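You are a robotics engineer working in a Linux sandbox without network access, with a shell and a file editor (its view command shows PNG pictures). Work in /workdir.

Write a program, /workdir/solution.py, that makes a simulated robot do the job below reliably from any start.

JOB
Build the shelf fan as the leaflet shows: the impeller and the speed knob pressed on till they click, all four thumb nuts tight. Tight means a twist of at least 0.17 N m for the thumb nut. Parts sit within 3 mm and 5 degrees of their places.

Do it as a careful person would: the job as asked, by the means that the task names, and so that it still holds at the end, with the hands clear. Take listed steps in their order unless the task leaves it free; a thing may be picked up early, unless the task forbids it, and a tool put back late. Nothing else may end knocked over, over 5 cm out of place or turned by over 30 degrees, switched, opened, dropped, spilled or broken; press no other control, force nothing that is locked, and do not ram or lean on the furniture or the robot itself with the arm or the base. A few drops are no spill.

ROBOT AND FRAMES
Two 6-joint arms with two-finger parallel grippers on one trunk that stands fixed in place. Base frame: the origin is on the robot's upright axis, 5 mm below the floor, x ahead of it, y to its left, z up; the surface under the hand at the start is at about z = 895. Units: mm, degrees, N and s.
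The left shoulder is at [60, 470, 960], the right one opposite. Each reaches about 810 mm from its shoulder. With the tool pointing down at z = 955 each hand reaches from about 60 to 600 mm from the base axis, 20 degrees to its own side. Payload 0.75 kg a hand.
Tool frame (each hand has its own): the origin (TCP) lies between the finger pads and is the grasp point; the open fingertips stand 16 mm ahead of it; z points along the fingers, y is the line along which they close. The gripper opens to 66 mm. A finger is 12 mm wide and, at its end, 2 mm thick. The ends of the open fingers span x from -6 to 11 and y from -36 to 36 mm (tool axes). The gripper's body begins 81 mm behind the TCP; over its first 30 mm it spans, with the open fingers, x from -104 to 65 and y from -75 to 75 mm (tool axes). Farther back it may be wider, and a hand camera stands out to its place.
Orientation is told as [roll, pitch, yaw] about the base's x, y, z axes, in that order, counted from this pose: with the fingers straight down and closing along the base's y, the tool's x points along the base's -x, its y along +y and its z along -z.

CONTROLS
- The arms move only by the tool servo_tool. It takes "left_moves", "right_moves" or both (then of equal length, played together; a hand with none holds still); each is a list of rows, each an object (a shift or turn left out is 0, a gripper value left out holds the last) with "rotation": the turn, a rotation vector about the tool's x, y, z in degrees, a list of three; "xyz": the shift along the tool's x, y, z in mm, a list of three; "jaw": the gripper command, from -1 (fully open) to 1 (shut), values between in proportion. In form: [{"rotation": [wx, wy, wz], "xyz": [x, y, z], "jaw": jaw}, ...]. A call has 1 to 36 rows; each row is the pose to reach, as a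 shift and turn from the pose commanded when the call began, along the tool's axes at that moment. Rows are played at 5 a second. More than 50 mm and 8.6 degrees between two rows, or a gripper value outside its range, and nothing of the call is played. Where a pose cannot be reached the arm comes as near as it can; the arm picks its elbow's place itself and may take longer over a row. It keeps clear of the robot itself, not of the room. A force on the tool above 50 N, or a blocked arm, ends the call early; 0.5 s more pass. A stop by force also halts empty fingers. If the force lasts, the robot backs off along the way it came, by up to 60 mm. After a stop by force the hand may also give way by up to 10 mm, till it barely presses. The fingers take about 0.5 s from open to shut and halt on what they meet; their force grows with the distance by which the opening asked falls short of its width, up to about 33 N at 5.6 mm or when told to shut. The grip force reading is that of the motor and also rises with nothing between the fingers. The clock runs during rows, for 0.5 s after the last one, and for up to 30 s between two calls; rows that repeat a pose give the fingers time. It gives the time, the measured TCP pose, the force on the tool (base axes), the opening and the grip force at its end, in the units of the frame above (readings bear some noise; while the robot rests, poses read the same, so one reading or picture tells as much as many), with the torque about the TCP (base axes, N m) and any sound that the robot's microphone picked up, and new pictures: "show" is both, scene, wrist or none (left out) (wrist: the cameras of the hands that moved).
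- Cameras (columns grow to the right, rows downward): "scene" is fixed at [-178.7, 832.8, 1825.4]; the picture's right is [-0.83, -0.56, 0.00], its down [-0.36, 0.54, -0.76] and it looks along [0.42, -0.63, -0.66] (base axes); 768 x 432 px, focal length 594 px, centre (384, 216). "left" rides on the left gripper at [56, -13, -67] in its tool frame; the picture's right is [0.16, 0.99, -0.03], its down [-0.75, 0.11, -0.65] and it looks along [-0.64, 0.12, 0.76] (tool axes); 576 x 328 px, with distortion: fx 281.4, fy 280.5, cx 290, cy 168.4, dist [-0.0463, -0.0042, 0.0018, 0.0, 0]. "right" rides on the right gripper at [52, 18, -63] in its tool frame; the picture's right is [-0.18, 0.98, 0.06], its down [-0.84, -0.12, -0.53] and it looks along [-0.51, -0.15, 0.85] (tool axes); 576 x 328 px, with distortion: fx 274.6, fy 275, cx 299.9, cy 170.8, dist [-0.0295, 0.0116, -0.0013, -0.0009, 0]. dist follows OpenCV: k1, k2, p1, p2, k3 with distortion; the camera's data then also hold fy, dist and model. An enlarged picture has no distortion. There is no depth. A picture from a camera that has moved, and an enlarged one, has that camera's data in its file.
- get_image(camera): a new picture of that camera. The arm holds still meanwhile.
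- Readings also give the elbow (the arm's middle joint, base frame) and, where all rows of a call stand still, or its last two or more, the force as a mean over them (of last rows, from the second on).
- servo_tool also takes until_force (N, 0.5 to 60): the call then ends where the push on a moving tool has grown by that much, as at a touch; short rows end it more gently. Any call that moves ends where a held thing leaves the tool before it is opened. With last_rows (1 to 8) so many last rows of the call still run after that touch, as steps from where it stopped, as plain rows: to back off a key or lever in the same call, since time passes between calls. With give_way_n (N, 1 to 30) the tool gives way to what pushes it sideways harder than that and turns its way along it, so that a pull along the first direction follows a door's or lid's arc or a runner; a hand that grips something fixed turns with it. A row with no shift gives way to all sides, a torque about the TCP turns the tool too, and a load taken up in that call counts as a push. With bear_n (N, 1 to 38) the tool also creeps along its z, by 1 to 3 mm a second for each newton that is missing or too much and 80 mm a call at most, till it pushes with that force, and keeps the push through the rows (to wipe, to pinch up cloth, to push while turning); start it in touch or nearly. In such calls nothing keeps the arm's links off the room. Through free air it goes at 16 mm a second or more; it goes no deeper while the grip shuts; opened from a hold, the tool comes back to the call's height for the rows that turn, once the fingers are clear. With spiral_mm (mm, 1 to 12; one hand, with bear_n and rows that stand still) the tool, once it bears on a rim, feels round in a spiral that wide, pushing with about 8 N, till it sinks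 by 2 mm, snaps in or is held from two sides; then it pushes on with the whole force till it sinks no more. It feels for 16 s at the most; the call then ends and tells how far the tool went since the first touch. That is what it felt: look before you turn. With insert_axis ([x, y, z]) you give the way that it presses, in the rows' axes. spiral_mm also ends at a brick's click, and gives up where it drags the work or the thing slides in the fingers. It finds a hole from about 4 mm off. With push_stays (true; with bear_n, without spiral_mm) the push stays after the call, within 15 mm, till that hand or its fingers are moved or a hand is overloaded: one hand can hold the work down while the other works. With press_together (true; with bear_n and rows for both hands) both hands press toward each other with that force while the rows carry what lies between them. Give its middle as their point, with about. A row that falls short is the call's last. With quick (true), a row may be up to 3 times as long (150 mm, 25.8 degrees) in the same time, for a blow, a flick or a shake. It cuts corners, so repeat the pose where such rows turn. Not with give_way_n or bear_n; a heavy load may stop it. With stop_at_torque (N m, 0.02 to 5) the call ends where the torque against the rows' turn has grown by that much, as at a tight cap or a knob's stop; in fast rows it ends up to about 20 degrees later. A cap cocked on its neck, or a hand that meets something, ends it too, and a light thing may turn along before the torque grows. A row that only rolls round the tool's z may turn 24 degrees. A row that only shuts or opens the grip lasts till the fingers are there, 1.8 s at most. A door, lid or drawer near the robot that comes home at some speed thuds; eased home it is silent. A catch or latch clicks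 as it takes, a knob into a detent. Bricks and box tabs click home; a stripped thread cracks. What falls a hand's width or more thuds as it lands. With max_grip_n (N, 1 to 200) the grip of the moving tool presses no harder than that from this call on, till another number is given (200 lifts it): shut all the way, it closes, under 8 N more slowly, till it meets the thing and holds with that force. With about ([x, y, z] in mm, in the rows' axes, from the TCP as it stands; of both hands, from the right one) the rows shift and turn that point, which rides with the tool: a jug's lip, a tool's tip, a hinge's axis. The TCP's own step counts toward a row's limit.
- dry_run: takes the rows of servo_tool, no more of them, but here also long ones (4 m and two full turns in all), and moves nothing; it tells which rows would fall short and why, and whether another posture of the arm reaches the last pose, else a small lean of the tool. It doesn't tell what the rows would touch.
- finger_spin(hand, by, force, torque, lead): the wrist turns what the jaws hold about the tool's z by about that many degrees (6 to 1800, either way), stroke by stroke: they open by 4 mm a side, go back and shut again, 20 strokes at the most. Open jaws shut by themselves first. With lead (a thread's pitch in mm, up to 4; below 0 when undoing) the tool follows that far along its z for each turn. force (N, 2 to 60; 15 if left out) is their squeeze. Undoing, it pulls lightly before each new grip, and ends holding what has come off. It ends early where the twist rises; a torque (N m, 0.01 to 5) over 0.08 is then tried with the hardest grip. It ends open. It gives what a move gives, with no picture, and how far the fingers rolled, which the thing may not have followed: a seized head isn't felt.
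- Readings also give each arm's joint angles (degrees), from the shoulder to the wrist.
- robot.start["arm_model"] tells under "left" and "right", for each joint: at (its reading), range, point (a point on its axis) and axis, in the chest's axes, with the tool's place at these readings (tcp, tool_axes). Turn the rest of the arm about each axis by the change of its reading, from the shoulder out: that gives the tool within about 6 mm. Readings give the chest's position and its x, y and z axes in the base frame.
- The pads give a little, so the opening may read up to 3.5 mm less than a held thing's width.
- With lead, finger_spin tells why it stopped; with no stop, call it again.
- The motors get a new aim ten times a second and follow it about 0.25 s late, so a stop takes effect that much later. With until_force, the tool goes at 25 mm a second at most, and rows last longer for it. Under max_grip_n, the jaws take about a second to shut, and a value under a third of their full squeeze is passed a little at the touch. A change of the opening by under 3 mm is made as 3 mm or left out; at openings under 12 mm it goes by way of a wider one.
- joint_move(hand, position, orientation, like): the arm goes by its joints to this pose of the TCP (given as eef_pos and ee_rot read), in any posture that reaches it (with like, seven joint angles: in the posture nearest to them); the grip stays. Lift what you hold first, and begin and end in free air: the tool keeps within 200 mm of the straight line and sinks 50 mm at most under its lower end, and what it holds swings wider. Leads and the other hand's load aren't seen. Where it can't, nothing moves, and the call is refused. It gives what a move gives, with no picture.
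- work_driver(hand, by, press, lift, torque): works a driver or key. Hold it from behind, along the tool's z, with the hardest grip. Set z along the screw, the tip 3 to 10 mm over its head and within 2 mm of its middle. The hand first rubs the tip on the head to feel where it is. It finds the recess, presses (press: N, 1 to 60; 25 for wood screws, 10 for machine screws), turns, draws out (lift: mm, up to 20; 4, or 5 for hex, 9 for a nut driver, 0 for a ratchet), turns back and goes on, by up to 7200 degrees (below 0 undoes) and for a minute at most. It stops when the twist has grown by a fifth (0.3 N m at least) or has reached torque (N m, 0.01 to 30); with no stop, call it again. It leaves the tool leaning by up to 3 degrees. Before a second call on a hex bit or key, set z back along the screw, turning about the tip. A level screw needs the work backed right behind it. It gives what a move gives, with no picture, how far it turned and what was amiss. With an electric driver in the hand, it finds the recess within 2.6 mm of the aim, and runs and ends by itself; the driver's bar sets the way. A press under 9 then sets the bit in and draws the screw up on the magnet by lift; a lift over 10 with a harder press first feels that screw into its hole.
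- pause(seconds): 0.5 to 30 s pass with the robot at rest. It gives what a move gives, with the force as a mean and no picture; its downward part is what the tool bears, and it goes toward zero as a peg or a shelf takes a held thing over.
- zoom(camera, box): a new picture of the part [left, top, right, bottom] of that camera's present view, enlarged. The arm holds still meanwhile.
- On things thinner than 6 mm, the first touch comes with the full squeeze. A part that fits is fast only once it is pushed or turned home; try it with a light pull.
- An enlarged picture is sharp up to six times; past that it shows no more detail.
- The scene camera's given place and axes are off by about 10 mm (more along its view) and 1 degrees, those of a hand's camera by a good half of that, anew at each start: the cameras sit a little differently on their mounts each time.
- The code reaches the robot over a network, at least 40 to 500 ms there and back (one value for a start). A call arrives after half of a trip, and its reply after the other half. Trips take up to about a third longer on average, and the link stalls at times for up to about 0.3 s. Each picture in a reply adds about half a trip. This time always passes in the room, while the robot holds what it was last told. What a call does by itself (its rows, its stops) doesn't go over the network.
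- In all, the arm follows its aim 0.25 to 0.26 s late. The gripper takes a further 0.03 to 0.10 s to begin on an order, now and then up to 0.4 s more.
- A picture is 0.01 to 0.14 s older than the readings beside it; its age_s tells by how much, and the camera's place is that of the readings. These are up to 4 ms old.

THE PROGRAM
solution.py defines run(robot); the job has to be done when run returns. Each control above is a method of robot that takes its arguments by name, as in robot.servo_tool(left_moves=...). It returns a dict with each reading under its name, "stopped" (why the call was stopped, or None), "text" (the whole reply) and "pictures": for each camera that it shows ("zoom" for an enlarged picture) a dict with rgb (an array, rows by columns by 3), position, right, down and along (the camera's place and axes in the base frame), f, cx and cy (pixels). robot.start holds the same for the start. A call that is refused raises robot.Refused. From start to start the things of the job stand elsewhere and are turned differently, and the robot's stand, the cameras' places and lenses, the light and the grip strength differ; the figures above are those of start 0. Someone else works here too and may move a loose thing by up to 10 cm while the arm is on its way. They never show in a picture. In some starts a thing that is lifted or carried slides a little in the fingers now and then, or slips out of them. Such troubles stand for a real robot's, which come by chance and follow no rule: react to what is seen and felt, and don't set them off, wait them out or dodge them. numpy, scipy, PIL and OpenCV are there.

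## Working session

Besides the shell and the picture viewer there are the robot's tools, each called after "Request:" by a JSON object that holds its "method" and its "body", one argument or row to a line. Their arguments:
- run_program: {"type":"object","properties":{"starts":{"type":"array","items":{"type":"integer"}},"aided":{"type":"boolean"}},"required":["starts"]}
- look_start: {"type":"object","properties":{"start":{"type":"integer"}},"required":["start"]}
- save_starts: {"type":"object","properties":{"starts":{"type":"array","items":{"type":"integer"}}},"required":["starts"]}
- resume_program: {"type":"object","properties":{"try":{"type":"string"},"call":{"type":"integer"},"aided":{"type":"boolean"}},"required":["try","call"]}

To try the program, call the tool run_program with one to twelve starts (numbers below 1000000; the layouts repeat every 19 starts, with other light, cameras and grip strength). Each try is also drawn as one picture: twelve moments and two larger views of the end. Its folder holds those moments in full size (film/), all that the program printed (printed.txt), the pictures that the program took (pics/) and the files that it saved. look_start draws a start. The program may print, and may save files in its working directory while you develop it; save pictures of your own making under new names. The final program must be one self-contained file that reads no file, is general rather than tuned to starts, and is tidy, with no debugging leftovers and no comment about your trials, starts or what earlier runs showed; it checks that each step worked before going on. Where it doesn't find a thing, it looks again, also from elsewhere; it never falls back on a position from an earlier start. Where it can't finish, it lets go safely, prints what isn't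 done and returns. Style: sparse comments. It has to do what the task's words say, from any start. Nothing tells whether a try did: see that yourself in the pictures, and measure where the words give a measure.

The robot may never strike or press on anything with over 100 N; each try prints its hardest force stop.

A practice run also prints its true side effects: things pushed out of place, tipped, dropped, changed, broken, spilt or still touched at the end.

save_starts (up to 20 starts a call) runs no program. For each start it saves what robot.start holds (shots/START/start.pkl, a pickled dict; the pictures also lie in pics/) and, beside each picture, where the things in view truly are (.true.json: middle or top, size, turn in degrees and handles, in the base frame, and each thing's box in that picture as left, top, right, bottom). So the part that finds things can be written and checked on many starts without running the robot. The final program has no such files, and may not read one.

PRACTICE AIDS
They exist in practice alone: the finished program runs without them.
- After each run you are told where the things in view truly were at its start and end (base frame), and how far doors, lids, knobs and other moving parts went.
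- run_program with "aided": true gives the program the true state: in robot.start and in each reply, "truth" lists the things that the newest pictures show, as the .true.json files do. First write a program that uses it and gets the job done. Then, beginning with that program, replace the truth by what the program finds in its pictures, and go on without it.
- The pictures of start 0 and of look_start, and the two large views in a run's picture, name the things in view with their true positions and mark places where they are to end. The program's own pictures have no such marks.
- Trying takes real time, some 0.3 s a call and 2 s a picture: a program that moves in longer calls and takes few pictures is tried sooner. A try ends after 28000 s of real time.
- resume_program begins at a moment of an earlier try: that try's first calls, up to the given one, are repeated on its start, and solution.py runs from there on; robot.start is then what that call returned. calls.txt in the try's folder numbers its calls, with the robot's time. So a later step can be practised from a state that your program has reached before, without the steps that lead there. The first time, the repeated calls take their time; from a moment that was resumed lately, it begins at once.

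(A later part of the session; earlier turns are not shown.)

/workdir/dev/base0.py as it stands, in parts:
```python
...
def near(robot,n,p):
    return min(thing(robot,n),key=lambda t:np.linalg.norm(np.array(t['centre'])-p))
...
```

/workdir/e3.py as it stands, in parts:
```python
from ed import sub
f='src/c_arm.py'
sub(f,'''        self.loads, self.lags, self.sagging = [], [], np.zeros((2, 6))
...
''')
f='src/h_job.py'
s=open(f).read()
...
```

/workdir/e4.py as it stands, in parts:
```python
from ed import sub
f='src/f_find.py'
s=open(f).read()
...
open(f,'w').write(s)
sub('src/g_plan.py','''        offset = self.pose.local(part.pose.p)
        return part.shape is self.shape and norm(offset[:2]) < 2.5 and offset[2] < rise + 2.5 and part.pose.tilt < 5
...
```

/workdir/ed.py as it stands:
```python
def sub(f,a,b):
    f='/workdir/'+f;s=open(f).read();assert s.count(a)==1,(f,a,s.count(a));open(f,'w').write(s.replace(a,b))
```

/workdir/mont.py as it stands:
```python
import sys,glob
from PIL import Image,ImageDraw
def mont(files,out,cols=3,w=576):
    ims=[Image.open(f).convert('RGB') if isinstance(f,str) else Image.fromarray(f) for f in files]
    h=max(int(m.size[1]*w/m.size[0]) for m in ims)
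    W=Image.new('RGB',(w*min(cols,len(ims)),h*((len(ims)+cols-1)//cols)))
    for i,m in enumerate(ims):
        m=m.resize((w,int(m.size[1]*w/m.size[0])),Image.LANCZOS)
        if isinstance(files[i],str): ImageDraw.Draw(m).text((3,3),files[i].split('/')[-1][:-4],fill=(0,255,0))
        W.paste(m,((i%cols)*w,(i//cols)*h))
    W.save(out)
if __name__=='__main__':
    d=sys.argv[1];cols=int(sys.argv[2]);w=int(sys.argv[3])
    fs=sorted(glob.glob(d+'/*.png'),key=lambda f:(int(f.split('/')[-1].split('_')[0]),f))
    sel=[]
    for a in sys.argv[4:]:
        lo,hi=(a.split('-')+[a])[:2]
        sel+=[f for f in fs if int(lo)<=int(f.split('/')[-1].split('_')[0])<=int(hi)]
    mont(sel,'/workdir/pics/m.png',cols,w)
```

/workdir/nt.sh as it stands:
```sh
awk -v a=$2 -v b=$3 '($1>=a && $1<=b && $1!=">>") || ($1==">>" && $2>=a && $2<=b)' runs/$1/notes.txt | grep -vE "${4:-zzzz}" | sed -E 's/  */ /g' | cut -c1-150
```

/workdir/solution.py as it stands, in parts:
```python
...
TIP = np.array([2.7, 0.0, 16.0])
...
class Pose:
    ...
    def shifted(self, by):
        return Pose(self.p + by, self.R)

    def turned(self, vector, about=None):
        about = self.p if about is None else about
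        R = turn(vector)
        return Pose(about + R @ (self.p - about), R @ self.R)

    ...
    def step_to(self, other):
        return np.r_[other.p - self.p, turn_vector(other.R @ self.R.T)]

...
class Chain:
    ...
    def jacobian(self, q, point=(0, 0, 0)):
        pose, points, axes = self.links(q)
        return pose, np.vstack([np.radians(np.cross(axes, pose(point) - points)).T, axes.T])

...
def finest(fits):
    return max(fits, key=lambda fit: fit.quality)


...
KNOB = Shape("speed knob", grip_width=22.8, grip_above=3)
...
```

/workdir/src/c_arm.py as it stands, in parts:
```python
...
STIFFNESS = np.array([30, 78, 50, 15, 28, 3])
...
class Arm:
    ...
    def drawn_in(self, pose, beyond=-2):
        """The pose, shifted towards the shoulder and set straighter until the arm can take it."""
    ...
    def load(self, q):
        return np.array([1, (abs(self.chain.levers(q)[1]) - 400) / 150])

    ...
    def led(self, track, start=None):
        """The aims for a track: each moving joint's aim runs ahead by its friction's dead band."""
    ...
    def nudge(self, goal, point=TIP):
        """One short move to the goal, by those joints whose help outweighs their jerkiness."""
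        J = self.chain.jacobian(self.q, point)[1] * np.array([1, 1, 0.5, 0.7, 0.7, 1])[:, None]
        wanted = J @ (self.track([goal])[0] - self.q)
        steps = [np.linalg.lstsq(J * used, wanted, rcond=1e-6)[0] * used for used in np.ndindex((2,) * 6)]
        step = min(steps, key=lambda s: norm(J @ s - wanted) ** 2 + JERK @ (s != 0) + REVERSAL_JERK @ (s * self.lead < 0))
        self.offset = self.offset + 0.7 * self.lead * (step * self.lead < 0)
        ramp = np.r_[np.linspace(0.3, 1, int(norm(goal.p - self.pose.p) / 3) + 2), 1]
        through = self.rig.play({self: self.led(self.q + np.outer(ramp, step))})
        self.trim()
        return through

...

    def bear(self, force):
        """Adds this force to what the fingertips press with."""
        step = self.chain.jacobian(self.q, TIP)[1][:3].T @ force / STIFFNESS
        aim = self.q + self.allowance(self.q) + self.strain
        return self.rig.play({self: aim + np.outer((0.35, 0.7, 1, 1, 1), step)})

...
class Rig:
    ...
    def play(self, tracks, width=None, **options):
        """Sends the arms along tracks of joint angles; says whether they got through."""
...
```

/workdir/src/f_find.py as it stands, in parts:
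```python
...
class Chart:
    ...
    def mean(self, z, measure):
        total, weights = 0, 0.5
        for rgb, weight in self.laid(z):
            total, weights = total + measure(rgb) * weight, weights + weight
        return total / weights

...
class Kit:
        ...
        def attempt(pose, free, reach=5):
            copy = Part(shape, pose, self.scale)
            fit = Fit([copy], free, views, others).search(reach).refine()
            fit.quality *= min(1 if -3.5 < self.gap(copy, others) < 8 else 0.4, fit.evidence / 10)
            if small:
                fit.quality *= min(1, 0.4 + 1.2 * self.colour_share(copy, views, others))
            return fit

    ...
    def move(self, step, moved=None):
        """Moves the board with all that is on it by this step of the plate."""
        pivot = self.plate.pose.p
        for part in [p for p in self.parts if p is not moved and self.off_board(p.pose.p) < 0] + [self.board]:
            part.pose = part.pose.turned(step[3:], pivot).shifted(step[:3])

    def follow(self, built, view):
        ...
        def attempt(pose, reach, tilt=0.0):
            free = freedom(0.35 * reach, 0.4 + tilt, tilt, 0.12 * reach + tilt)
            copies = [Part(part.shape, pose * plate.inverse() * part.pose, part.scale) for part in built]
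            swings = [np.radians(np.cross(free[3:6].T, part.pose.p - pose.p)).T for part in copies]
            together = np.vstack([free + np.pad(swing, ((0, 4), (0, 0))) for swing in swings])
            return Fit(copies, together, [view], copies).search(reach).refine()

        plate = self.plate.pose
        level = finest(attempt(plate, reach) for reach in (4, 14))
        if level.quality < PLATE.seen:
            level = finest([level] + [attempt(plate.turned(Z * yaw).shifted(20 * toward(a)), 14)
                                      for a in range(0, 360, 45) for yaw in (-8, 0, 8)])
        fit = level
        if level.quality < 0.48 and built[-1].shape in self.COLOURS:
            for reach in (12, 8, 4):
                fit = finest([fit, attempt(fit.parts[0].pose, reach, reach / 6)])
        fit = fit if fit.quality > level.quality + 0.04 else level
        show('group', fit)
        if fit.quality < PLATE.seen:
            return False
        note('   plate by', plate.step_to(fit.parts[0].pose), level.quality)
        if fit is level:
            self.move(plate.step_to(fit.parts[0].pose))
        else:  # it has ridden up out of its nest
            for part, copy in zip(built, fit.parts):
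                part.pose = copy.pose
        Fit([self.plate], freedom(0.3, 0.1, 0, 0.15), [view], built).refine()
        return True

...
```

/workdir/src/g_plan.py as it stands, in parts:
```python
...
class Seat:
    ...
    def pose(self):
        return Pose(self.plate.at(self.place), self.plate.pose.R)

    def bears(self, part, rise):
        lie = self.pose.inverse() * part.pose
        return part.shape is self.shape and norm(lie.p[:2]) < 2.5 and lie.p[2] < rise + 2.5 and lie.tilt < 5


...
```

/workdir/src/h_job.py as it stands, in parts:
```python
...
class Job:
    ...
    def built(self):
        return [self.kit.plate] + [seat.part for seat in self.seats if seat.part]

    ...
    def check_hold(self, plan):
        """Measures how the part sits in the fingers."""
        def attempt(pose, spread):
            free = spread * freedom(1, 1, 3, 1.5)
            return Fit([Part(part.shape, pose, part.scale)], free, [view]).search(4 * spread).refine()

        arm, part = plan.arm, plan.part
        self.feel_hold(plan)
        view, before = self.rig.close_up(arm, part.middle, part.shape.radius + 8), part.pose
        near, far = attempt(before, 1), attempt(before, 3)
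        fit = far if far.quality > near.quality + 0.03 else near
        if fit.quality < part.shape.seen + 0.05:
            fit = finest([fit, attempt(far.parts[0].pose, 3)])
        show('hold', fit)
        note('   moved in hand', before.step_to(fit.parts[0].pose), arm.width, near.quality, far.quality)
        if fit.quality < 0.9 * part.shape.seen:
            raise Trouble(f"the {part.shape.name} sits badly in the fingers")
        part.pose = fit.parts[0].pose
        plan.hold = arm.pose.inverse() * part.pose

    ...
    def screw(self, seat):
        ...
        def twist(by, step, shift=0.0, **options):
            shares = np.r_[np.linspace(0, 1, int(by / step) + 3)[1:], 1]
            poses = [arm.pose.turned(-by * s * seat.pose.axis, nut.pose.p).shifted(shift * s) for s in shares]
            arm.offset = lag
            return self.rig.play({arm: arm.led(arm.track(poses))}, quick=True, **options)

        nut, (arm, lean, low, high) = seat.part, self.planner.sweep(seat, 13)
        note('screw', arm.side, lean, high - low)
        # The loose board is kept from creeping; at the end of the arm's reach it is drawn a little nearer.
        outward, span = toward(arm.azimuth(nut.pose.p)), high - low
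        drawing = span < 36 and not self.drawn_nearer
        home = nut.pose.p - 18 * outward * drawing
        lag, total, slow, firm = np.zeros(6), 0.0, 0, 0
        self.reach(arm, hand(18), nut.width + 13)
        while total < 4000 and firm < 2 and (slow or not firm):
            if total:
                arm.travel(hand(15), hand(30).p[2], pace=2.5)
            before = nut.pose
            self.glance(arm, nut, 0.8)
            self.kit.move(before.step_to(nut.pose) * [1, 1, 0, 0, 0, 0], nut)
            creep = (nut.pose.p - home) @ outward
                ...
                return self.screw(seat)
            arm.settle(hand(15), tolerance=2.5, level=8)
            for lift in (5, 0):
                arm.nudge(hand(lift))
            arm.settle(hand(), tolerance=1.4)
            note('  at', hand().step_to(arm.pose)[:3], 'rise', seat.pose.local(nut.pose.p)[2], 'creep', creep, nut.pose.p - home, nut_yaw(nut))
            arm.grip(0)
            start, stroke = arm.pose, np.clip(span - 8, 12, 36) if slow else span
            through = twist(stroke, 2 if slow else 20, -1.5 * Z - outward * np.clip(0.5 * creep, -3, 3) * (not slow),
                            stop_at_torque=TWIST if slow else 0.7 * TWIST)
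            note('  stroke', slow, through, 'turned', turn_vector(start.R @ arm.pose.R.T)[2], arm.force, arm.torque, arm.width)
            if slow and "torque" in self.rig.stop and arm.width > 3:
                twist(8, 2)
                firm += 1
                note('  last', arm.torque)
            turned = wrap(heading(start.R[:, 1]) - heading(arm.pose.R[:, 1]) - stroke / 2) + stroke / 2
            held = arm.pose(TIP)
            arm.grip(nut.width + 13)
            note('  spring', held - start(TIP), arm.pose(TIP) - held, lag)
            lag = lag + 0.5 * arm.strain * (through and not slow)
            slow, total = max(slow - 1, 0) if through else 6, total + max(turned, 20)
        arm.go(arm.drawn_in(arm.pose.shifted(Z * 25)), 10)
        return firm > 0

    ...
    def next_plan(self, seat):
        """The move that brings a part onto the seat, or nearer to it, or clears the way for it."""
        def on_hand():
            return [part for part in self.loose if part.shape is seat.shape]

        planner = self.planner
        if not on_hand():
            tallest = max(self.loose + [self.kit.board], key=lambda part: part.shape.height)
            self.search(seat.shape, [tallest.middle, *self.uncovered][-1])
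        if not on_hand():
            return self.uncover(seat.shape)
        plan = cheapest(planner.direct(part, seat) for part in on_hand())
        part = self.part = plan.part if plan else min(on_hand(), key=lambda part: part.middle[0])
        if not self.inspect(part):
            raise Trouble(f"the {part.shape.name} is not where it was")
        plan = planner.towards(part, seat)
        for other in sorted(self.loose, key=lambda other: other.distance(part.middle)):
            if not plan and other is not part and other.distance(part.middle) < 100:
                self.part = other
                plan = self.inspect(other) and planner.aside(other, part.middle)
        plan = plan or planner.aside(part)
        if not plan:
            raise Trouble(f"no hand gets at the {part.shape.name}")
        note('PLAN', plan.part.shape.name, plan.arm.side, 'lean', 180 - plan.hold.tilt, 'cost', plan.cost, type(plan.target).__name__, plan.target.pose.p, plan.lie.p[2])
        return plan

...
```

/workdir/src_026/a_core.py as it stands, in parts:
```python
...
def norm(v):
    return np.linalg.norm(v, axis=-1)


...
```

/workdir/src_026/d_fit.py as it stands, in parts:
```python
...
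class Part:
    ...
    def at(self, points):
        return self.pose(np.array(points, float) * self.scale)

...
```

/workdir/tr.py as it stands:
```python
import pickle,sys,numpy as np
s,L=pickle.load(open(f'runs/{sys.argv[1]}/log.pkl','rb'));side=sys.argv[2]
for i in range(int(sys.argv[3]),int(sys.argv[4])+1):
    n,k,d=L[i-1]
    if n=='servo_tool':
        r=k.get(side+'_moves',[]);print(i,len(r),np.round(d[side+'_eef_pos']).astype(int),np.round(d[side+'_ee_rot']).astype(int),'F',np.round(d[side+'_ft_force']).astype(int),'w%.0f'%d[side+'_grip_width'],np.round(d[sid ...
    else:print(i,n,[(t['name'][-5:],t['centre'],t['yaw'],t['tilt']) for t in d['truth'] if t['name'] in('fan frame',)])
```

```bash
cd /workdir && grep -E "TROUBLE|PLAN|inspect|hold |search|>>|moved in|at pick|=== " runs/028_start100/notes.txt | awk '($1>1650 && $1<1945) || ($1==">>" && $2>1650 && $2<1945)' | sed -E 's/  */ /g' | cut -c1-120 | head -32; grep -h adjust runs/02[678]*/notes.txt | cut -c1-40; for d in runs/02[3678]*; do echo -n "${d##*start}:"; grep -m1 "group" $d/notes.txt | sed 's/.*tilt//;s/wob.*//' | tr '\n' ' '; done
```

```text
1688 2901 === seat 11 call 1688
1692 2912 inspect speed knob q 0.0 ev 1.17 [ 447.1 -345.17 897.88] tilt 0.12 wob 0.35
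1692 2912 TROUBLE the speed knob is not where it was
1696 2922 inspect speed knob q 0.0 ev 1.06 [ 447.05 -345.73 897.86] tilt 0.12 wob 0.06
1702 2936 search [ 447.1 -345.17 897.85] [array([ 477. , -349.64, 898.48])]
1706 2946 inspect speed knob q 0.59 ev 26.8 [ 476.76 -349.66 898.87] tilt 0.07 wob 1.34
1710 2955 inspect speed knob q 0.59 ev 26.71 [ 476.77 -349.53 898.96] tilt 0.09 wob 1.3
1710 2955 PLAN speed knob right lean 22.0 cost 13.63 Seat [543.54 -99.76 925.26] 1.92
1716 2965 at pick [ 0.04 0.38 0.73 0.94 0.74 -0.19] [0.3 1. 2.3]
1720 2975 hold speed knob q 0.38 ev 7.88 [546.7 -99.28 953.71] tilt 3.02 wob 0.0
1720 2975 moved in hand [ 5.67 0.39 -2.64 0.41 -2.57 -0. ] 20.9 0.34 0.38
1720 2975 TROUBLE the speed knob sits badly in the fingers
1739 3009 inspect speed knob q 0.59 ev 26.83 [ 398.67 -228.51 898.82] tilt 0.15 wob 1.41
1743 3018 inspect speed knob q 0.59 ev 26.8 [ 398.54 -228.39 898.82] tilt 0.12 wob 1.44
1743 3018 PLAN speed knob right lean 22.0 cost 13.25 Seat [543.54 -99.76 925.26] 1.92
1749 3028 at pick [-0.45 -0.57 -0.54 0.68 0.57 0.06] [-0.1 0.8 1.4]
1753 3038 hold speed knob q 0.36 ev 7.53 [ 548.64 -101.43 950.43] tilt 2.74 wob 0.0
1753 3038 moved in hand [ 5.71 0.11 -1.75 -0.25 -2.86 0.01] 20.9 0.32 0.36
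1753 3038 TROUBLE the speed knob sits badly in the fingers
1770 3068 inspect speed knob q 0.59 ev 26.9 [ 398.33 -228.1 898.76] tilt 0.17 wob 1.64
1774 3077 inspect speed knob q 0.6 ev 27.16 [ 398.25 -227.96 898.74] tilt 0.13 wob 1.52
1774 3077 PLAN speed knob right lean 22.0 cost 13.27 Seat [543.54 -99.76 925.26] 1.92
1779 3087 at pick [ 0.23 -0.36 -0.62 0.56 0.86 -0.38] [-0.4 0.6 1.4]
1783 3096 hold speed knob q 0.39 ev 7.88 [ 549.22 -102.8 948.19] tilt 2.57 wob 0.0
1783 3096 moved in hand [ 5.89 0.41 -2.38 0.37 -2.64 0.01] 20.9 0.35 0.38
1783 3096 TROUBLE the speed knob sits badly in the fingers
1802 3131 search [ 398.14 -226.73 897.72] [array([ 381.18, -381.88, 897.06])]
1806 3156 inspect speed knob q 0.21 ev 10.55 [ 381.75 -379.97 903.24] tilt 80.03 wob 0.09
1812 3170 search [ 338.51 -244.66 897.6 ] [array([ 371.58, -377.03, 904.57])]
1816 3185 inspect speed knob q 0.21 ev 10.46 [ 370.64 -378.83 903.78] tilt 79.69 wob 0.07
1822 3199 search [ 461.71 -265.09 897.86] [array([ 362.17, -204.09, 910.58])]
1826 3218 inspect speed knob q 0.14 ev 8.09 [ 349.45 -208.92 902.46] tilt 79.7 wob 1.49
  55   106 adjust 0.52 0.96 [array([0.27
  55   108 adjust 0.56 0.93 [array([0.19
  55   129 adjust 0.53 0.98 [array([0.22
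  55   108 adjust 0.58 0.93 [array([0.19
  55   121 adjust 0.55 0.97 [array([0.38
  55   127 adjust 0.57 0.93 [array([0.22
  55   124 adjust 0.6 0.93 [array([0.26,
  55   115 adjust 0.55 0.97 [array([0.11
  55   106 adjust 0.52 0.96 [array([0.21
  55   118 adjust 0.53 0.94 [array([0.17
  55   121 adjust 0.55 0.97 [array([0.51
  55   127 adjust 0.56 0.93 [array([0.31
  55   106 adjust 0.52 0.96 [array([0.29
  55   120 adjust 0.55 0.97 [array([0.41
  55   126 adjust 0.57 0.93 [array([0.22
59: 0.41  60: 0.42  69: 0.42  74: 0.41  100: 0.1  103: 0.37  105: 0.21  107: 0.35  110: 0.23  113: 0.18  95: 0.14  97: 0.32  100: 0.1  109: 0.25  110: 0.26  113: 0.19  100: 0.12  110: 0.25  113: 0.19  
```

```bash
cd /workdir && grep -E "group|plate by" runs/028_start113/notes.txt | awk '$1>500 && $1<1070' | sed -E 's/  */ /g' | cut -c1-110;  grep -E "group|plate by|TROUBLE|screw|seated" runs/028_start100/notes.txt | awk '$1>380 && $1<1690' | sed -E 's/  */ /g' | cut -c1-110; python - <<'E'
from mont import mont
import glob
d='runs/028_start100/'
mont([d+'d1720_hold0.jpg',d+'d1753_hold0.jpg']+glob.glob(d+'d171[12]_refit0.jpg')+glob.glob('runs/028_start110/d15*_hold0.jpg')[:1],'m.png',2,576)
E
```

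```text
 525 1333 group wall plate q 0.5 ev 120.09 [543.28 -32.07 903.93] tilt 0.19 wob 2.99
 525 1333 plate by [ 0.73 -0.38 0.12 0. 0. -0.15] 0.5
 554 1396 group wall plate q 0.56 ev 131.04 [542.86 -31.43 904.04] tilt 0.19 wob 0.5
 554 1396 plate by [ 0.04 0.33 0.1 -0. -0. 0.33] 0.56
 797 1847 group wall plate q 0.48 ev 112.69 [542.16 -32.02 903.43] tilt 1.0 wob 0.03
 797 1847 plate by [ 0.21 -0.16 -0.63 -0.48 -0.69 -0.07] 0.44
 825 1909 group wall plate q 0.43 ev 113.85 [542.02 -30.91 903.8 ] tilt 1.0 wob 0.35
 825 1909 plate by [-0.17 0.95 0.31 0. -0. -0.64] 0.43
1069 2362 group wall plate q 0.46 ev 119.59 [541.92 -32.92 904.14] tilt 1.0 wob 0.35
1069 2362 plate by [-1.1 -0.34 0.37 0. 0. -0.28] 0.46
 383 703 group wall plate q 0.54 ev 130.42 [553.49 -29.92 899.72] tilt 0.12 wob 1.99
 383 703 plate by [-0.21 -0.33 0.05 0. -0. -0.01] 0.54
 384 703 seated? True [ 0.14 -0.05 4.71] 0.08
 384 703 screw left 49 70.0
 445 794 TROUBLE the thumb nut is not where it was
 450 801 group wall plate q 0.55 ev 125.99 [561.19 -28.23 902.71] tilt 2.55 wob 0.0
 450 801 plate by [ 7.16 2.48 2.99 -0.18 -2.42 2.85] 0.32
 451 801 seated? True [-0.1 -0.19 4.23] 2.11
 451 801 screw left 49 80.0
 687 1177 group wall plate q 0.48 ev 112.41 [558.38 -28.59 902.06] tilt 2.55 wob 1.43
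 687 1177 plate by [ 0.14 -0.35 -0.66 -0. -0. 0.4 ] 0.48
 688 1177 seated? True [-0.2 -0.23 1.33] 1.96
 710 1225 group wall plate q 0.48 ev 122.61 [558.85 -27.87 901.72] tilt 2.55 wob 1.15
 710 1225 plate by [ 0.23 0.5 -0.4 0. -0. -0.42] 0.48
 711 1225 seated? True [ 0.63 -0.31 5.1 ] 2.5
 711 1225 screw right 49 80.0
1038 1742 group wall plate q 0.49 ev 124.11 [562.25 -31.45 901.94] tilt 2.55 wob 1.42
1038 1742 plate by [-3.79 3.91 0.18 0. -0. -4.01] 0.49
1039 1742 seated? True [ 0.62 -0.76 1.28] 1.86
1043 1754 TROUBLE the thumb nut is not where it was
1107 1871 group wall plate q 0.53 ev 154.8 [563.44 -32.45 901.96] tilt 2.55 wob 1.8
1107 1871 plate by [ 1.13 -0.92 -0.04 0. -0. 0.12] 0.53
1108 1871 seated? True [-0.56 -0.45 6.25] 2.0
1108 1871 screw left 37 130.0
1313 2216 group wall plate q 0.51 ev 148.53 [549.68 -28.44 899.43] tilt 0.38 wob 0.01
1313 2216 plate by [-1.03 1.62 -2.58 0.07 2.2 1.28] 0.37
1314 2216 seated? True [-0.78 0.55 2.44] 0.59
1319 2233 TROUBLE the thumb nut is not where it was
1386 2363 group wall plate q 0.45 ev 126.96 [548.62 -27.18 899.4 ] tilt 0.38 wob 0.62
1386 2363 plate by [-0.68 1.06 -0.07 0. -0. -0.09] 0.45
1387 2363 seated? False [ 0.08 -0.11 4.78] 0.38
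1389 2370 group wall plate q 0.42 ev 110.97 [549.47 -27.3 899.03] tilt 0.38 wob 0.93
1389 2370 plate by [ 0.68 -0.02 -0.39 0. 0. 0.05] 0.42
1390 2370 seated? False [-0.07 0.22 4.78] 0.38
1392 2378 group wall plate q 0.45 ev 134.73 [549.53 -27.24 899.46] tilt 0.38 wob 0.75
1392 2378 plate by [ 0.23 0.21 0.4 -0. -0. -0.06] 0.45
1393 2378 seated? False [-0.08 -0.14 4.79] 0.38
1393 2378 TROUBLE the thumb nut is not on its seat
1395 2384 group wall plate q 0.46 ev 131.02 [549.44 -27.52 899.07] tilt 0.38 wob 0.64
1395 2384 plate by [-0.26 -0.12 -0.4 0. -0. -0.01] 0.46
1396 2384 seated? False [-0.04 0. 4.78] 0.38
1398 2391 group wall plate q 0.44 ev 115.32 [549.67 -27.68 898.78] tilt 0.38 wob 0.51
1398 2391 plate by [ 0.21 -0.12 -0.3 0. 0. 0.07] 0.44
1399 2391 seated? False [0.02 0.18 4.78] 0.38
1401 2398 group wall plate q 0.45 ev 136.04 [549.5 -27.31 899.24] tilt 0.38 wob 1.14
1401 2398 plate by [-0.03 0.41 0.43 -0. 0. -0.02] 0.45
1402 2398 seated? False [-0.13 -0.12 4.77] 0.38
1492 2594 group wall plate q 0.49 ev 137.32 [549.92 -27.43 899.13] tilt 0.38 wob 1.72
1492 2594 plate by [ 0.28 0.04 -0.14 0. -0. -0. ] 0.49
1493 2594 seated? True [ 0.81 -0.81 6.21] 0.68
1493 2594 screw right 34 120.0
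1687 2901 group wall plate q 0.49 ev 138.52 [550.27 -29.72 899.13] tilt 0.38 wob 1.43
1687 2901 plate by [-1.59 -0.23 -0.01 0. 0. 0.02] 0.49
1688 2901 seated? True [ 0.81 -0.82 2.28] 0.62
```

View /workdir/m.png

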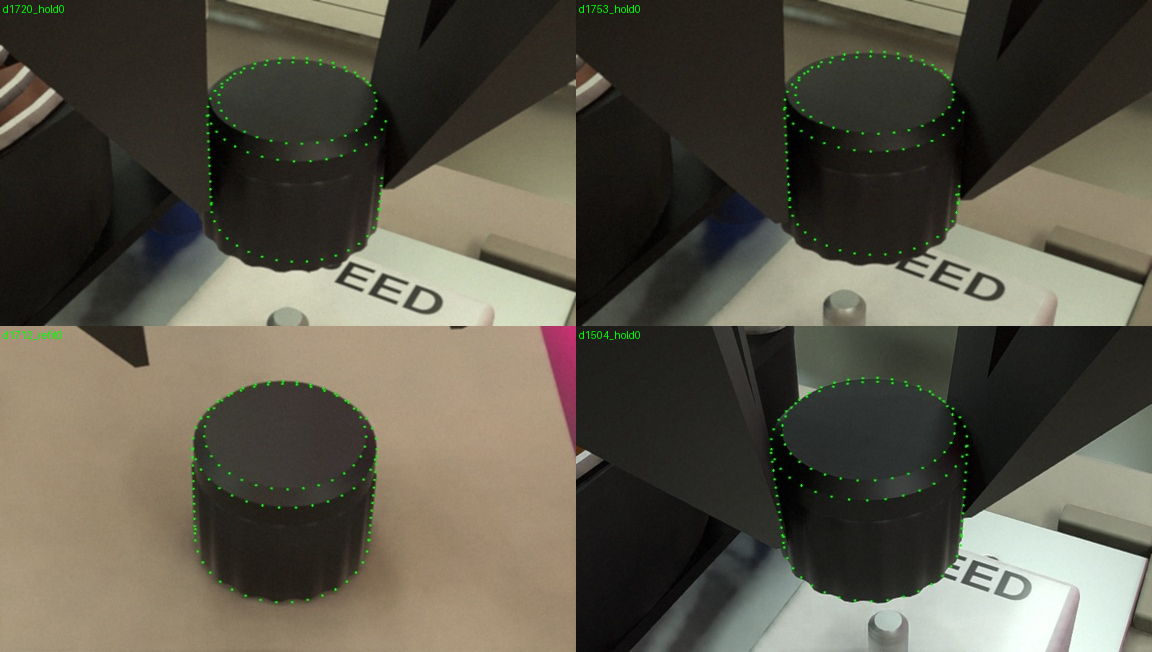

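```bash
cd /workdir && bash nt.sh 028_start100 385 446 "refit|  by|settle" | cut -c1-140 | tail -22; python tr.py 028_start100 left 432 445; grep -h -B1 "moved in hand" runs/02[2-8]*/notes.txt | grep -v '^--' | paste - - | sed -E 's/  */ /g' | python -c "
import sys,re,numpy as np
for l in sys.stdin:
    a,b=l.split('moved in hand');v=[float(x) for x in re.findall(r'-?\d+\.?\d*(?:e[-+]\d+)?',b)]
    if len(v)==9 and (v[8]>v[7]+0.029 or 'knob' in a):print(a.split('hold')[1].split(' q')[0],'%.1f mm %.1f deg'%(np.linalg.norm(v[:3]),np.linalg.norm(v[3:6])),v[7:])
" | sort | awk '{printf "%s;", $0} END{print ""}'
```

```text
 385 708 arrive left [ 2.63 -4.27 1.95] 1.45 [-0.01 -1.4 2.86 -0.52 -0.4 1.56]
 390 714 at [ 1.08 -0.47 1.01] rise 4.96 creep -0.06 [0.03 0.14 0.25] 151.0
 392 717 stroke 0 True turned 70.21 [-9.8 4.4 -4.2] [ 0.28 -0.41 0.11] 22.9
 393 718 spring [-0.65 -3.35 0.28] [ 1.03 -1.79 2.14] [0. 0. 0. 0. 0. 0.]
 394 721 arrive left [-0.98 -4.2 1.95] 1.44 [-0.17 -0.15 0.61 -0.54 0.28 1.21]
 402 732 at [ 0.17 -0.54 -1.17] rise 5.01 creep 1.62 [ 1.11 -1.21 0.3 ] 81.0
 404 735 stroke 0 True turned 69.84 [-8. 4. -3.5] [ 0.17 -0.08 0.07] 22.7
 405 736 spring [-1.07 -0.95 0.08] [ 0.15 -1.08 5.16] [-0.02 -0.38 0.98 0.14 -0.15 -0.25]
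 406 739 arrive left [-2.48 -5.23 -3.4 ] 1.46 [-0.32 -0.41 0.29 -0.54 0.23 1.12]
 412 746 at [ 0.35 -1.2 -0.84] rise 4.66 creep 1.47 [ 1.09 -0.99 -0.05] 10.0
 414 749 stroke 0 True turned 70.09 [-9.4 5.8 -1.4] [ 0.24 -0.35 0.07] 22.7
 415 750 spring [-3.05 -1.41 -0.15] [-0.45 -1.17 1.25] [ 0.02 -0.55 1.9 0.37 -0.62 -0.54]
 416 754 arrive left [-1.43 -3.23 -0.46] 1.45 [-0.16 -0.49 1.03 -0.7 -0.39 1.48]
 427 768 at [ 1.44 -0.43 4.74] rise 4.42 creep 0.39 [ 0.13 -0.48 -0.29] -63.0
 429 771 stroke 0 True turned 70.17 [-11.6 6.1 -1.4] [ 0.17 -0.51 0.09] 23.1
 430 772 spring [-1.98 -2.3 -0. ] [ 1.4 -1.84 1.08] [ 0.04 -0.53 2.08 0.46 -0.74 -0.66]
 431 776 arrive left [-1.75 -7.35 1.98] 1.46 [-0.38 -1.01 2.33 -0.93 -0.47 1.89]
 440 787 at [-0.47 0.04 0.95] rise 4.34 creep 0.82 [ 0.56 -0.62 -0.37] -133.0
 442 790 stroke 0 True turned 69.49 [-10.6 5.9 1.5] [ 0.18 -0.34 0.07] 22.4
 443 791 spring [0.75 4.55 4.78] [-0.13 -0.97 -1.97] [ 0.07 -0.65 2.43 0.45 -0.58 -0.64]
 444 794 arrive left [-1.69 -6.53 0.01] 1.46 [-0.28 -0.6 1.21 -0.89 0.14 1.75]
 445 794 TROUBLE the thumb nut is not where it was
432 zoom [('frame', [559.0, 4.0, 931.0], 84.0, 0)]
433 5 [601  40 995] [  9 -52 -12] F [ 2 -4  2] w37 [53 32]
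434 4 [602  37 993] [  8 -52 -11] F [ 3 -3  2] w37 [53 32]
435 5 [602  39 980] [  9 -52 -12] F [ 4 -4  2] w37 [53 35]
436 4 [602  38 989] [  8 -52 -11] F [ 3 -4  1] w37 [53 33]
437 3 [601  37 988] [  8 -52 -11] F [ 3 -4  0] w37 [53 33]
438 3 [601  38 987] [  8 -52 -12] F [0 0 0] w37 [53 33]
439 3 [603  37 992] [  8 -53 -12] F [ 3 -4  1] w37 [54 32]
440 4 [601  39 986] [  9 -52 -12] F [-4  3  0] w37 [54 33]
441 1 [601  39 986] [  9 -52 -12] F [-5  8  0] w23 [54 33]
442 6 [609  57 979] [ 11 -46 -82] F [-11   6   2] w22 [49 41]
443 1 [609  56 977] [ 10 -47 -81] F [-4  3  0] w36 [49 41]
444 15 [ 600   33 1000] [  7 -52 -13] F [ 3 -3  3] w36 [53 31]
445 zoom [('frame', [563.0, 8.0, 934.0], 87.0, 2)]
 frame 1.5 mm 0.8 deg [0.58, 0.61]; frame 5.5 mm 3.0 deg [0.28, 0.65]; frame 5.6 mm 6.1 deg [0.25, 0.39]; impeller 5.3 mm 1.5 deg [0.24, 0.42]; spacer 0.8 mm 0.5 deg [0.62, 0.65]; spacer 0.9 mm 0.5 deg [0.59, 0.62]; speed knob 0.4 mm 0.1 deg [0.47, 0.47]; speed knob 0.5 mm 0.3 deg [0.48, 0.47]; speed knob 0.5 mm 3.8 deg [0.52, 0.54]; speed knob 0.6 mm 1.3 deg [0.62, 0.62]; speed knob 0.7 mm 0.6 deg [0.62, 0.62]; speed knob 0.7 mm 1.0 deg [0.5, 0.5]; speed knob 0.7 mm 1.0 deg [0.53, 0.53]; speed knob 0.8 mm 0.4 deg [0.61, 0.64]; speed knob 1.0 mm 1.3 deg [0.5, 0.5]; speed knob 1.0 mm 1.9 deg [0.53, 0.53]; speed knob 1.3 mm 1.0 deg [0.67, 0.52]; speed knob 1.4 mm 2.1 deg [0.49, 0.49]; speed knob 6.0 mm 2.9 deg [0.32, 0.36]; speed knob 6.3 mm 2.6 deg [0.34, 0.38]; speed knob 6.4 mm 2.7 deg [0.35, 0.38]; thumb nut 0.5 mm 1.1 deg [0.52, 0.55]; thumb nut 0.8 mm 1.0 deg [0.62, 0.65]; thumb nut 2.0 mm 1.1 deg [0.64, 0.67]; thumb nut 2.4 mm 9.1 deg [0.41, 0.62]; thumb nut 2.7 mm 11.4 deg [0.42, 0.59]; thumb nut 6.0 mm 3.0 deg [0.37, 0.41]; thumb nut 6.0 mm 3.3 deg [0.13, 0.38];
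```

```bash
cd /workdir && python - <<'E'
import glob,re,numpy as np,collections
R=collections.defaultdict(list)
for d in glob.glob('runs/02[1-8]*'):
    if d[5:] in('026_start100','026_start110','027_start100','027_start110','027_start113','028_start100','028_start113'):continue
    name=None;st='loose'
    for l in open(d+'/notes.txt'):
        w=l.split()
        if len(w)<3:continue
        if w[2]=='PLAN':name=l.split('PLAN ')[1].split(' le')[0].split(' ri')[0];st='loose'
        if w[2] in('screw','press'):st='home'
        if w[2]=='seated?' and w[3]=='True':R[name,st].append([float(x) for x in re.findall(r'-?\d+\.\d*',l.split('True')[1])])
for k,v in sorted(R.items()):
    v=np.array(v);print(k,len(v),'z',np.percentile(v[:,2],[0,5,50,95,100]).round(1),'xy',np.percentile(np.hypot(v[:,0],v[:,1]),[50,95,100]).round(1),'tilt',np.percentile(v[:,3],[50,95,100]).round(1))
E
python tr.py 028_start110 right 1408 1416; python - <<'E'
import pickle
s,L=pickle.load(open('/workdir/runs/028_start110/log.pkl','rb'))
print(s['arm_model']['right']['range'],[L[i][2]['right_joint angles'] for i in (1410,1411,1412)])
E
grep -n TROUBLE runs/028_start110/notes.txt
```

```text
('frame', 'loose') 24 z [-0.   0.   0.6  1.1  1.2] xy [0.4 0.8 0.8] tilt [0.4 0.7 0.7]
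('guard', 'loose') 20 z [-0.1  0.1  0.8  1.6  1.7] xy [0.7 1.  1. ] tilt [0.4 0.6 0.7]
('impeller', 'home') 23 z [-0.7 -0.5  0.1  0.5  0.6] xy [0.5 0.8 0.9] tilt [0.4 0.8 1.3]
('impeller', 'loose') 23 z [0.6 0.7 1.4 1.8 2. ] xy [0.6 0.9 0.9] tilt [0.3 0.7 1. ]
('spacer', 'loose') 98 z [0.2 0.6 1.1 1.8 2. ] xy [0.6 1.1 1.2] tilt [0.3 0.6 1. ]
('speed knob', 'home') 10 z [0.3 0.4 1.  1.4 1.4] xy [0.7 0.8 0.9] tilt [0.4 0.9 1.1]
('speed knob', 'loose') 10 z [0.9 1.3 2.4 2.6 2.6] xy [0.4 0.8 0.8] tilt [0.4 1.  1.4]
('thumb nut', 'home') 62 z [0.  0.4 1.3 2.1 4.4] xy [0.7 1.3 1.6] tilt [0.7 1.1 1.4]
('thumb nut', 'loose') 68 z [4.1 4.8 5.6 7.4 7.6] xy [0.7 1.3 1.8] tilt [0.7 1.1 1.4]
1408 4 [490 -72 967] [ -1 -16 114] F [2 2 1] w37 [53 24]
1409 3 [490 -73 967] [  0 -16 114] F [1 2 1] w37 [53 24]
1410 1 [489 -72 966] [  0 -16 114] F [-1 -1  4] w23 [53 24]
1411 10 [485 -71 968] [  3 -19 -26] F [-6 -7 -1] w23 [45 40]
1412 1 [485 -71 968] [  3 -19 -26] F [-2 -2  0] w37 [45 40]
1413 17 [490 -75 985] [ -2 -16 113] F [-4 -2 -1] w37 [50 26]
1414 zoom [('frame', [541.0, -28.0, 923.0], 178.0, 0)]
1415 2 [490 -75 989] [ -3 -16 114] F [-7 -6 -2] w37 [51 24]
1416 1 [490 -75 989] [ -2 -16 114] F [-7 -5 -1] w45 [51 24]
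[[-175.0, 175.0], [-104.0, 70.0], [0.0, 0.0], [2.0, 178.0], [-175.0, 175.0], [-105.0, 126.0], [-175.0, 175.0]] [[49.1, 44.9, 0.0, 39.9, -17.4, 87.2, 74.4], [49.1, 45.0, 0.0, 39.9, -17.5, 87.2, 74.5], [37.7, 50.2, 0.0, 26.1, 14.6, 97.2, -72.6]]
1467:1414  2687 TROUBLE the right arm can't reach [488. -81. 987.]
```

```bash
cd /workdir && cat > e5.py <<'E'
from ed import sub
f='src/f_find.py'
sub(f,'''        fit = fit if fit.quality > level.quality + 0.04 else level
''','''        if fit.quality < level.quality + 0.06:
            fit = level
''')
sub(f,'''        if level.quality < 0.48 and built[-1].shape in self.COLOURS:
''','''        if level.quality < 0.48 and built[-1].shape in self.COLOURS:  # it may have ridden up out of its nest
''')
sub(f,'''        if fit is level:
            self.move(plate.step_to(fit.parts[0].pose))
        else:  # it has ridden up out of its nest
            for part, copy in zip(built, fit.parts):
                part.pose = copy.pose
''','''        if fit is level:
            self.move(plate.step_to(fit.parts[0].pose))
        for part, copy in zip(built, fit.parts):
            part.pose = copy.pose
''')
sub('src/g_plan.py',"lie.p[2] < rise + 2.5","lie.p[2] < rise + 3.2")
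f='src/c_arm.py'
sub(f,"self.track([goal])[0] - self.q)","self.track([self.drawn_in(goal, 5.5)])[0] - self.q)")
sub(f,'''    def bear(self, force):
        """Adds this force to what the fingertips press with."""
        step = self.chain.jacobian(self.q, TIP)[1][:3].T @ force / STIFFNESS
''','''    def pressing(self, q, force):
        """How far the joints' aims have to lead for the fingertips to press with this force."""
        return self.chain.jacobian(q, TIP)[1][:3].T @ force / STIFFNESS

    def bear(self, force):
        """Adds this force to what the fingertips press with."""
''')
sub(f,"np.outer((0.35, 0.7, 1, 1, 1), step)","np.outer((0.35, 0.7, 1, 1, 1), self.pressing(self.q, force))")
f='src/h_job.py'
sub(f,'''            shares = np.r_[np.linspace(0, 1, int(by / step) + 3)[1:], 1]
            poses = [arm.pose.turned(-by * s * seat.pose.axis, nut.pose.p).shifted(shift * s) for s in shares]
            arm.offset = lag
            return self.rig.play({arm: arm.led(arm.track(poses))}, quick=True, **options)
''','''            """Turns the nut and bears down meanwhile, so that the light fan stays in its nest."""
            shares = np.r_[0, np.linspace(0, 1, int(by / step) + 3), 1, 1]
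            track = arm.track([arm.pose.turned(-by * s * seat.pose.axis, nut.pose.p).shifted(shift * s) for s in shares])
            arm.offset = np.zeros(6)
            aims = arm.led(track)
            aims[:-2] += [arm.pressing(q, -6 * Z) for q in track[:-2]]
            return self.rig.play({arm: aims}, **options)
''')
sub(f,"lag, total, slow, firm = np.zeros(6), 0.0, 0, 0","total, slow, firm = 0.0, 0, 0")
sub(f,"2 if slow else 20, -1.5 * Z - outward","2 if slow else 8, -outward")
sub(f,"arm.pose(TIP) - held, lag)","arm.pose(TIP) - held)")
sub(f,"            lag = lag + 0.5 * arm.strain * (through and not slow)\n","")
sub(f,"near.quality + 0.03 else near","near.quality + 0.08 else near")
sub(f,'''        if fit.quality < part.shape.seen + 0.05:
            fit = finest([fit, attempt(far.parts[0].pose, 3)])
''','')
sub(f,'''        near, far = attempt(before, 1), attempt(before, 3)
''','''        near, far = attempt(before, 1), attempt(before, 3)
        if near.quality < part.shape.seen:
            far = finest([far, attempt(far.parts[0].pose, 3)])
''')
sub(f,"if fit.quality < 0.9 * part.shape.seen:","if fit.quality < part.shape.seen * (0.55 if part.shape is KNOB else 0.85):  # the knob is as dark as the fingers")
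sub(f,'''            tallest = max(''','''            self.kit.failures.clear()
            tallest = max(''')
E
python e5.py; ls runs/028_start100/job_*; bash mk.sh 028_start100 $(ls runs/028_start100/job_* | sed 's/.*job_//;s/.pkl//' | sort -n | sed -n 8p) 2; echo "LIMIT=4800" >> solution.py; tail -12 solution.py
```

```text
runs/028_start100/job_1039.pkl
runs/028_start100/job_1314.pkl
runs/028_start100/job_1688.pkl
runs/028_start100/job_176.pkl
runs/028_start100/job_212.pkl
runs/028_start100/job_243.pkl
runs/028_start100/job_281.pkl
runs/028_start100/job_322.pkl
runs/028_start100/job_354.pkl
runs/028_start100/job_55.pkl
runs/028_start100/job_688.pkl
runs/028_start100/job_92.pkl
        h=job.planner.hands;job.planner.hands={};dump((job,views,what,point),'%s_%d.pkl'%(tag,len(LOG.log)));job.planner.hands=h
    KEEP[0]=max(0,KEEP[0]-1)
BASE=354
_Job=Job
def main(robot):
    global Job
    job=load('/workdir/runs/028_start100/job_354.pkl');job.rig.robot=robot
    n=sum(s.done for s in job.seats);job.seats=job.seats[:n+2]
    init=_Job.__init__;_Job.__init__=lambda s,r:s.__dict__.update(job.__dict__)
    _Job.get_bearings=lambda s:0
    real_run(robot)
LIMIT=4800
```

Request:
{"method": "resume_program", "body": {
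  "try": "028_start100",
  "call": 354,
  "aided": true
}}

```text
start 100: the program ran to its end; ended at 1631 s after 547 calls; force stops 0; side effects: none; picture: runs/029_start100/film.png
truly, at the start (base frame, mm): fan frame middle [603.0, 164.0, 917.0], turned 75.0 degrees; finger guard middle [526.0, -245.0, 907.0], turned 89.0 degrees; spacer middle [590.0, 261.0, 904.0], turned 19.0 degrees; spacer middle [530.0, 359.0, 897.0], turned -14.0 degrees; spacer middle [403.0, 278.0, 899.0], turned -92.0 degrees; spacer middle [618.0, 316.0, 904.0], turned -100.0 degrees; fan impeller middle [475.0, 184.0, 913.0], turned 123.0 degrees; thumb nut middle [408.0, -208.0, 906.0], turned -71.0 degrees; thumb nut middle [382.0, -130.0, 906.0], turned 126.0 degrees; thumb nut middle [385.0, -239.0, 906.0], turned 169.0 degrees; thumb nut middle [569.0, -390.0, 906.0], turned 93.0 degrees; speed knob middle [480.0, -350.0, 907.0], turned 172.0 degrees; shelf fan kit board middle [522.0, -27.0, 897.0], turned -96.0 degrees; wall plate middle [556.0, -30.0, 931.0], turned -96.0 degrees
truly, at the end (base frame, mm): fan frame middle [552.0, 5.0, 931.0], turned 85.0 degrees; finger guard middle [552.0, 5.0, 958.0], turned 175.0 degrees; spacer middle [608.0, 51.0, 907.0], turned 29.0 degrees; spacer middle [498.0, -41.0, 907.0], turned -20.0 degrees; spacer middle [599.0, -51.0, 907.0], turned -125.0 degrees; spacer middle [507.0, 59.0, 907.0], turned -120.0 degrees; fan impeller middle [552.0, 5.0, 933.0], turned 87.0 degrees; thumb nut middle [402.0, -207.0, 906.0], turned -70.0 degrees; thumb nut middle [608.0, 51.0, 963.0], turned 107.0 degrees; thumb nut middle [380.0, -239.0, 906.0], turned 169.0 degrees; thumb nut middle [598.0, -50.0, 963.0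], turned 118.0 degrees; speed knob middle [476.0, -349.0, 907.0], turned 173.0 degrees
Trying again: the thumb nut is not home.
Trying again: the thumb nut is not home.
Trying again: the thumb nut is not home.
The fan is built.
```

```bash
cd /workdir; python sc.py 029; cat > st.py <<'E'
import sys,re,glob,pickle
import numpy as np
np.set_printoptions(precision=1,suppress=True)
num=lambda s:[float(x) for x in re.findall(r'-?\d+\.?\d*',s)]
for d in sorted(x for a in sys.argv[1:] for x in glob.glob(f'runs/{a}*')):
    s,L=pickle.load(open(d+'/log.pkl','rb'));S=[]
    for l in open(d+'/notes.txt'):
        w=l.split()
        if len(w)<3:continue
        if w[2]=='screw':S.append(dict(n=int(w[0]),h=w[3][0]+w[4],sp=[],F=[],at=[],e=int(w[0])))
        elif w[2]=='spring':S[-1]['sp'].append(num(l.split('spring')[1])[:6]);S[-1]['e']=int(w[0])
        elif w[2]=='stroke':S[-1]['F'].append(num(l.split('turned')[1])[1:4])
        elif w[2]=='at' and 'rise' in l:S[-1]['at'].append(num(l.split('at')[1])[:3])
    for x in S:
        if len(x['sp'])<2:continue
        T=np.array([t['centre']+[t['yaw'],t['tilt']] for c in L[x['n']:x['e']] if c[0]=='zoom' for t in c[2].get('truth',[]) if t['name']=='fan frame'])
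        sp=np.array(x['sp']);at=np.array(x['at'])
        print(d[-3:],x['n'],x['h'],'calls/stroke %.1f'%((x['e']-x['n'])/len(sp)),'at z %.1f..%.1f'%(at[:,2].min(),at[:,2].max()),'held xy %.1f z %.1f..%.1f'%(np.hypot(*sp[:,:2].T).max(),sp[:,2].min(),sp[:,2].max()),'spring z %.1f..%.1f'%(sp[:,5].min(),sp[:,5].max()),'Fz %.1f'%np.mean(x['F'],0)[2],'frame',np.ptp(T,axis=0) if len(T) else '')
E
python st.py 028_start100 028_start110 029
```

```text
## runs/029_start100
34 l 49 70 f*2FSS nut [69 74  0 44] sum 187 tq [0.01, 0.02, -0.1] [0.05, -0.03] creep -4..1 rise 4.5
92 l 49 80 f*2FssssssFSsS nut [42  1  8 36] sum 427 tq [-0.11, 0.04, -0.11] [0.04, 0.04] creep -2..0 rise 3.5
247 l 49 80 f*0FSsssS nut [ 9 35 35 34] sum 113 tq [-0.06, -0.06, -0.12] [0.0, 0.05] creep -1..0 rise 3.0
332 r 46 80 f*1FsSssssss nut [37 36 35 35] sum 310 tq [0.02, 0.05, -0.04] [-0.03] creep -1..0 rise 3.9
453 r 46 80 f*2FSssssS nut [37 36 36 38] sum 330 tq [-0.03, -0.05, -0.06] [0.06, -0.01] creep 1..2 rise 3.0
100 384 l49 calls/stroke 11.8 at z -1.2..4.7 held xy 4.6 z -0.1..4.8 spring z -2.0..5.2 Fz -1.8 frame [1. 1. 0. 0. 0.]
100 451 l49 calls/stroke 11.1 at z -1.8..1.9 held xy 5.4 z -0.6..4.1 spring z -3.4..5.8 Fz -0.7 frame [4. 3. 0. 2. 0.]
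100 711 r49 calls/stroke 11.6 at z -2.0..10.2 held xy 15.8 z -5.2..0.3 spring z -2.4..4.0 Fz 0.4 frame [13.  6.  0.  4.  0.]
100 1108 l37 calls/stroke 9.6 at z -6.7..7.2 held xy 14.5 z -1.1..2.2 spring z -2.0..4.5 Fz -0.8 frame [12.  4.  3.  2.  2.]
100 1493 r34 calls/stroke 10.6 at z -4.0..3.2 held xy 2.9 z -0.8..0.4 spring z -5.4..6.3 Fz -0.1 frame [0. 2. 0. 0. 0.]
110 407 l49 calls/stroke 11.1 at z -1.8..5.7 held xy 7.4 z -1.0..0.2 spring z -1.1..0.0 Fz 0.9 frame [2. 3. 0. 1. 0.]
110 774 r43 calls/stroke 11.7 at z -4.7..1.9 held xy 8.5 z -1.3..0.2 spring z -1.7..4.2 Fz -0.4 frame [2. 1. 0. 0. 0.]
110 1052 l30 calls/stroke 10.9 at z -2.0..3.6 held xy 7.4 z -1.3..0.7 spring z -1.3..3.0 Fz 0.8 frame [1. 1. 0. 0. 0.]
110 1299 r17 calls/stroke 11.3 at z -0.8..1.6 held xy 2.8 z -1.0..-0.2 spring z -1.2..1.7 Fz -0.9 frame [1. 1. 0. 0. 0.]
110 1420 r17 calls/stroke 11.2 at z -0.6..6.9 held xy 4.3 z -0.6..0.6 spring z 0.2..6.6 Fz -3.1 frame [1. 0. 0. 1. 0.]
100 34 l49 calls/stroke 9.0 at z -1.1..2.2 held xy 6.5 z -0.2..1.2 spring z -2.5..10.7 Fz -0.6 frame [5. 2. 0. 1. 0.]
100 92 l49 calls/stroke 10.9 at z -1.2..5.6 held xy 4.7 z 0.1..1.6 spring z 0.0..13.7 Fz -3.3 frame [2. 2. 0. 0. 0.]
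100 247 l49 calls/stroke 9.7 at z -1.6..0.6 held xy 1.8 z -0.1..0.8 spring z -0.9..14.2 Fz -2.8 frame [1. 0. 0. 0. 0.]
100 332 r46 calls/stroke 10.8 at z -4.7..1.4 held xy 1.5 z -0.2..0.4 spring z -1.2..6.4 Fz -2.5 frame [1. 2. 0. 0. 0.]
100 453 r46 calls/stroke 9.6 at z -1.5..2.1 held xy 3.1 z -0.3..0.5 spring z -0.1..6.2 Fz -2.4 frame [1. 0. 0. 0. 0.]
```

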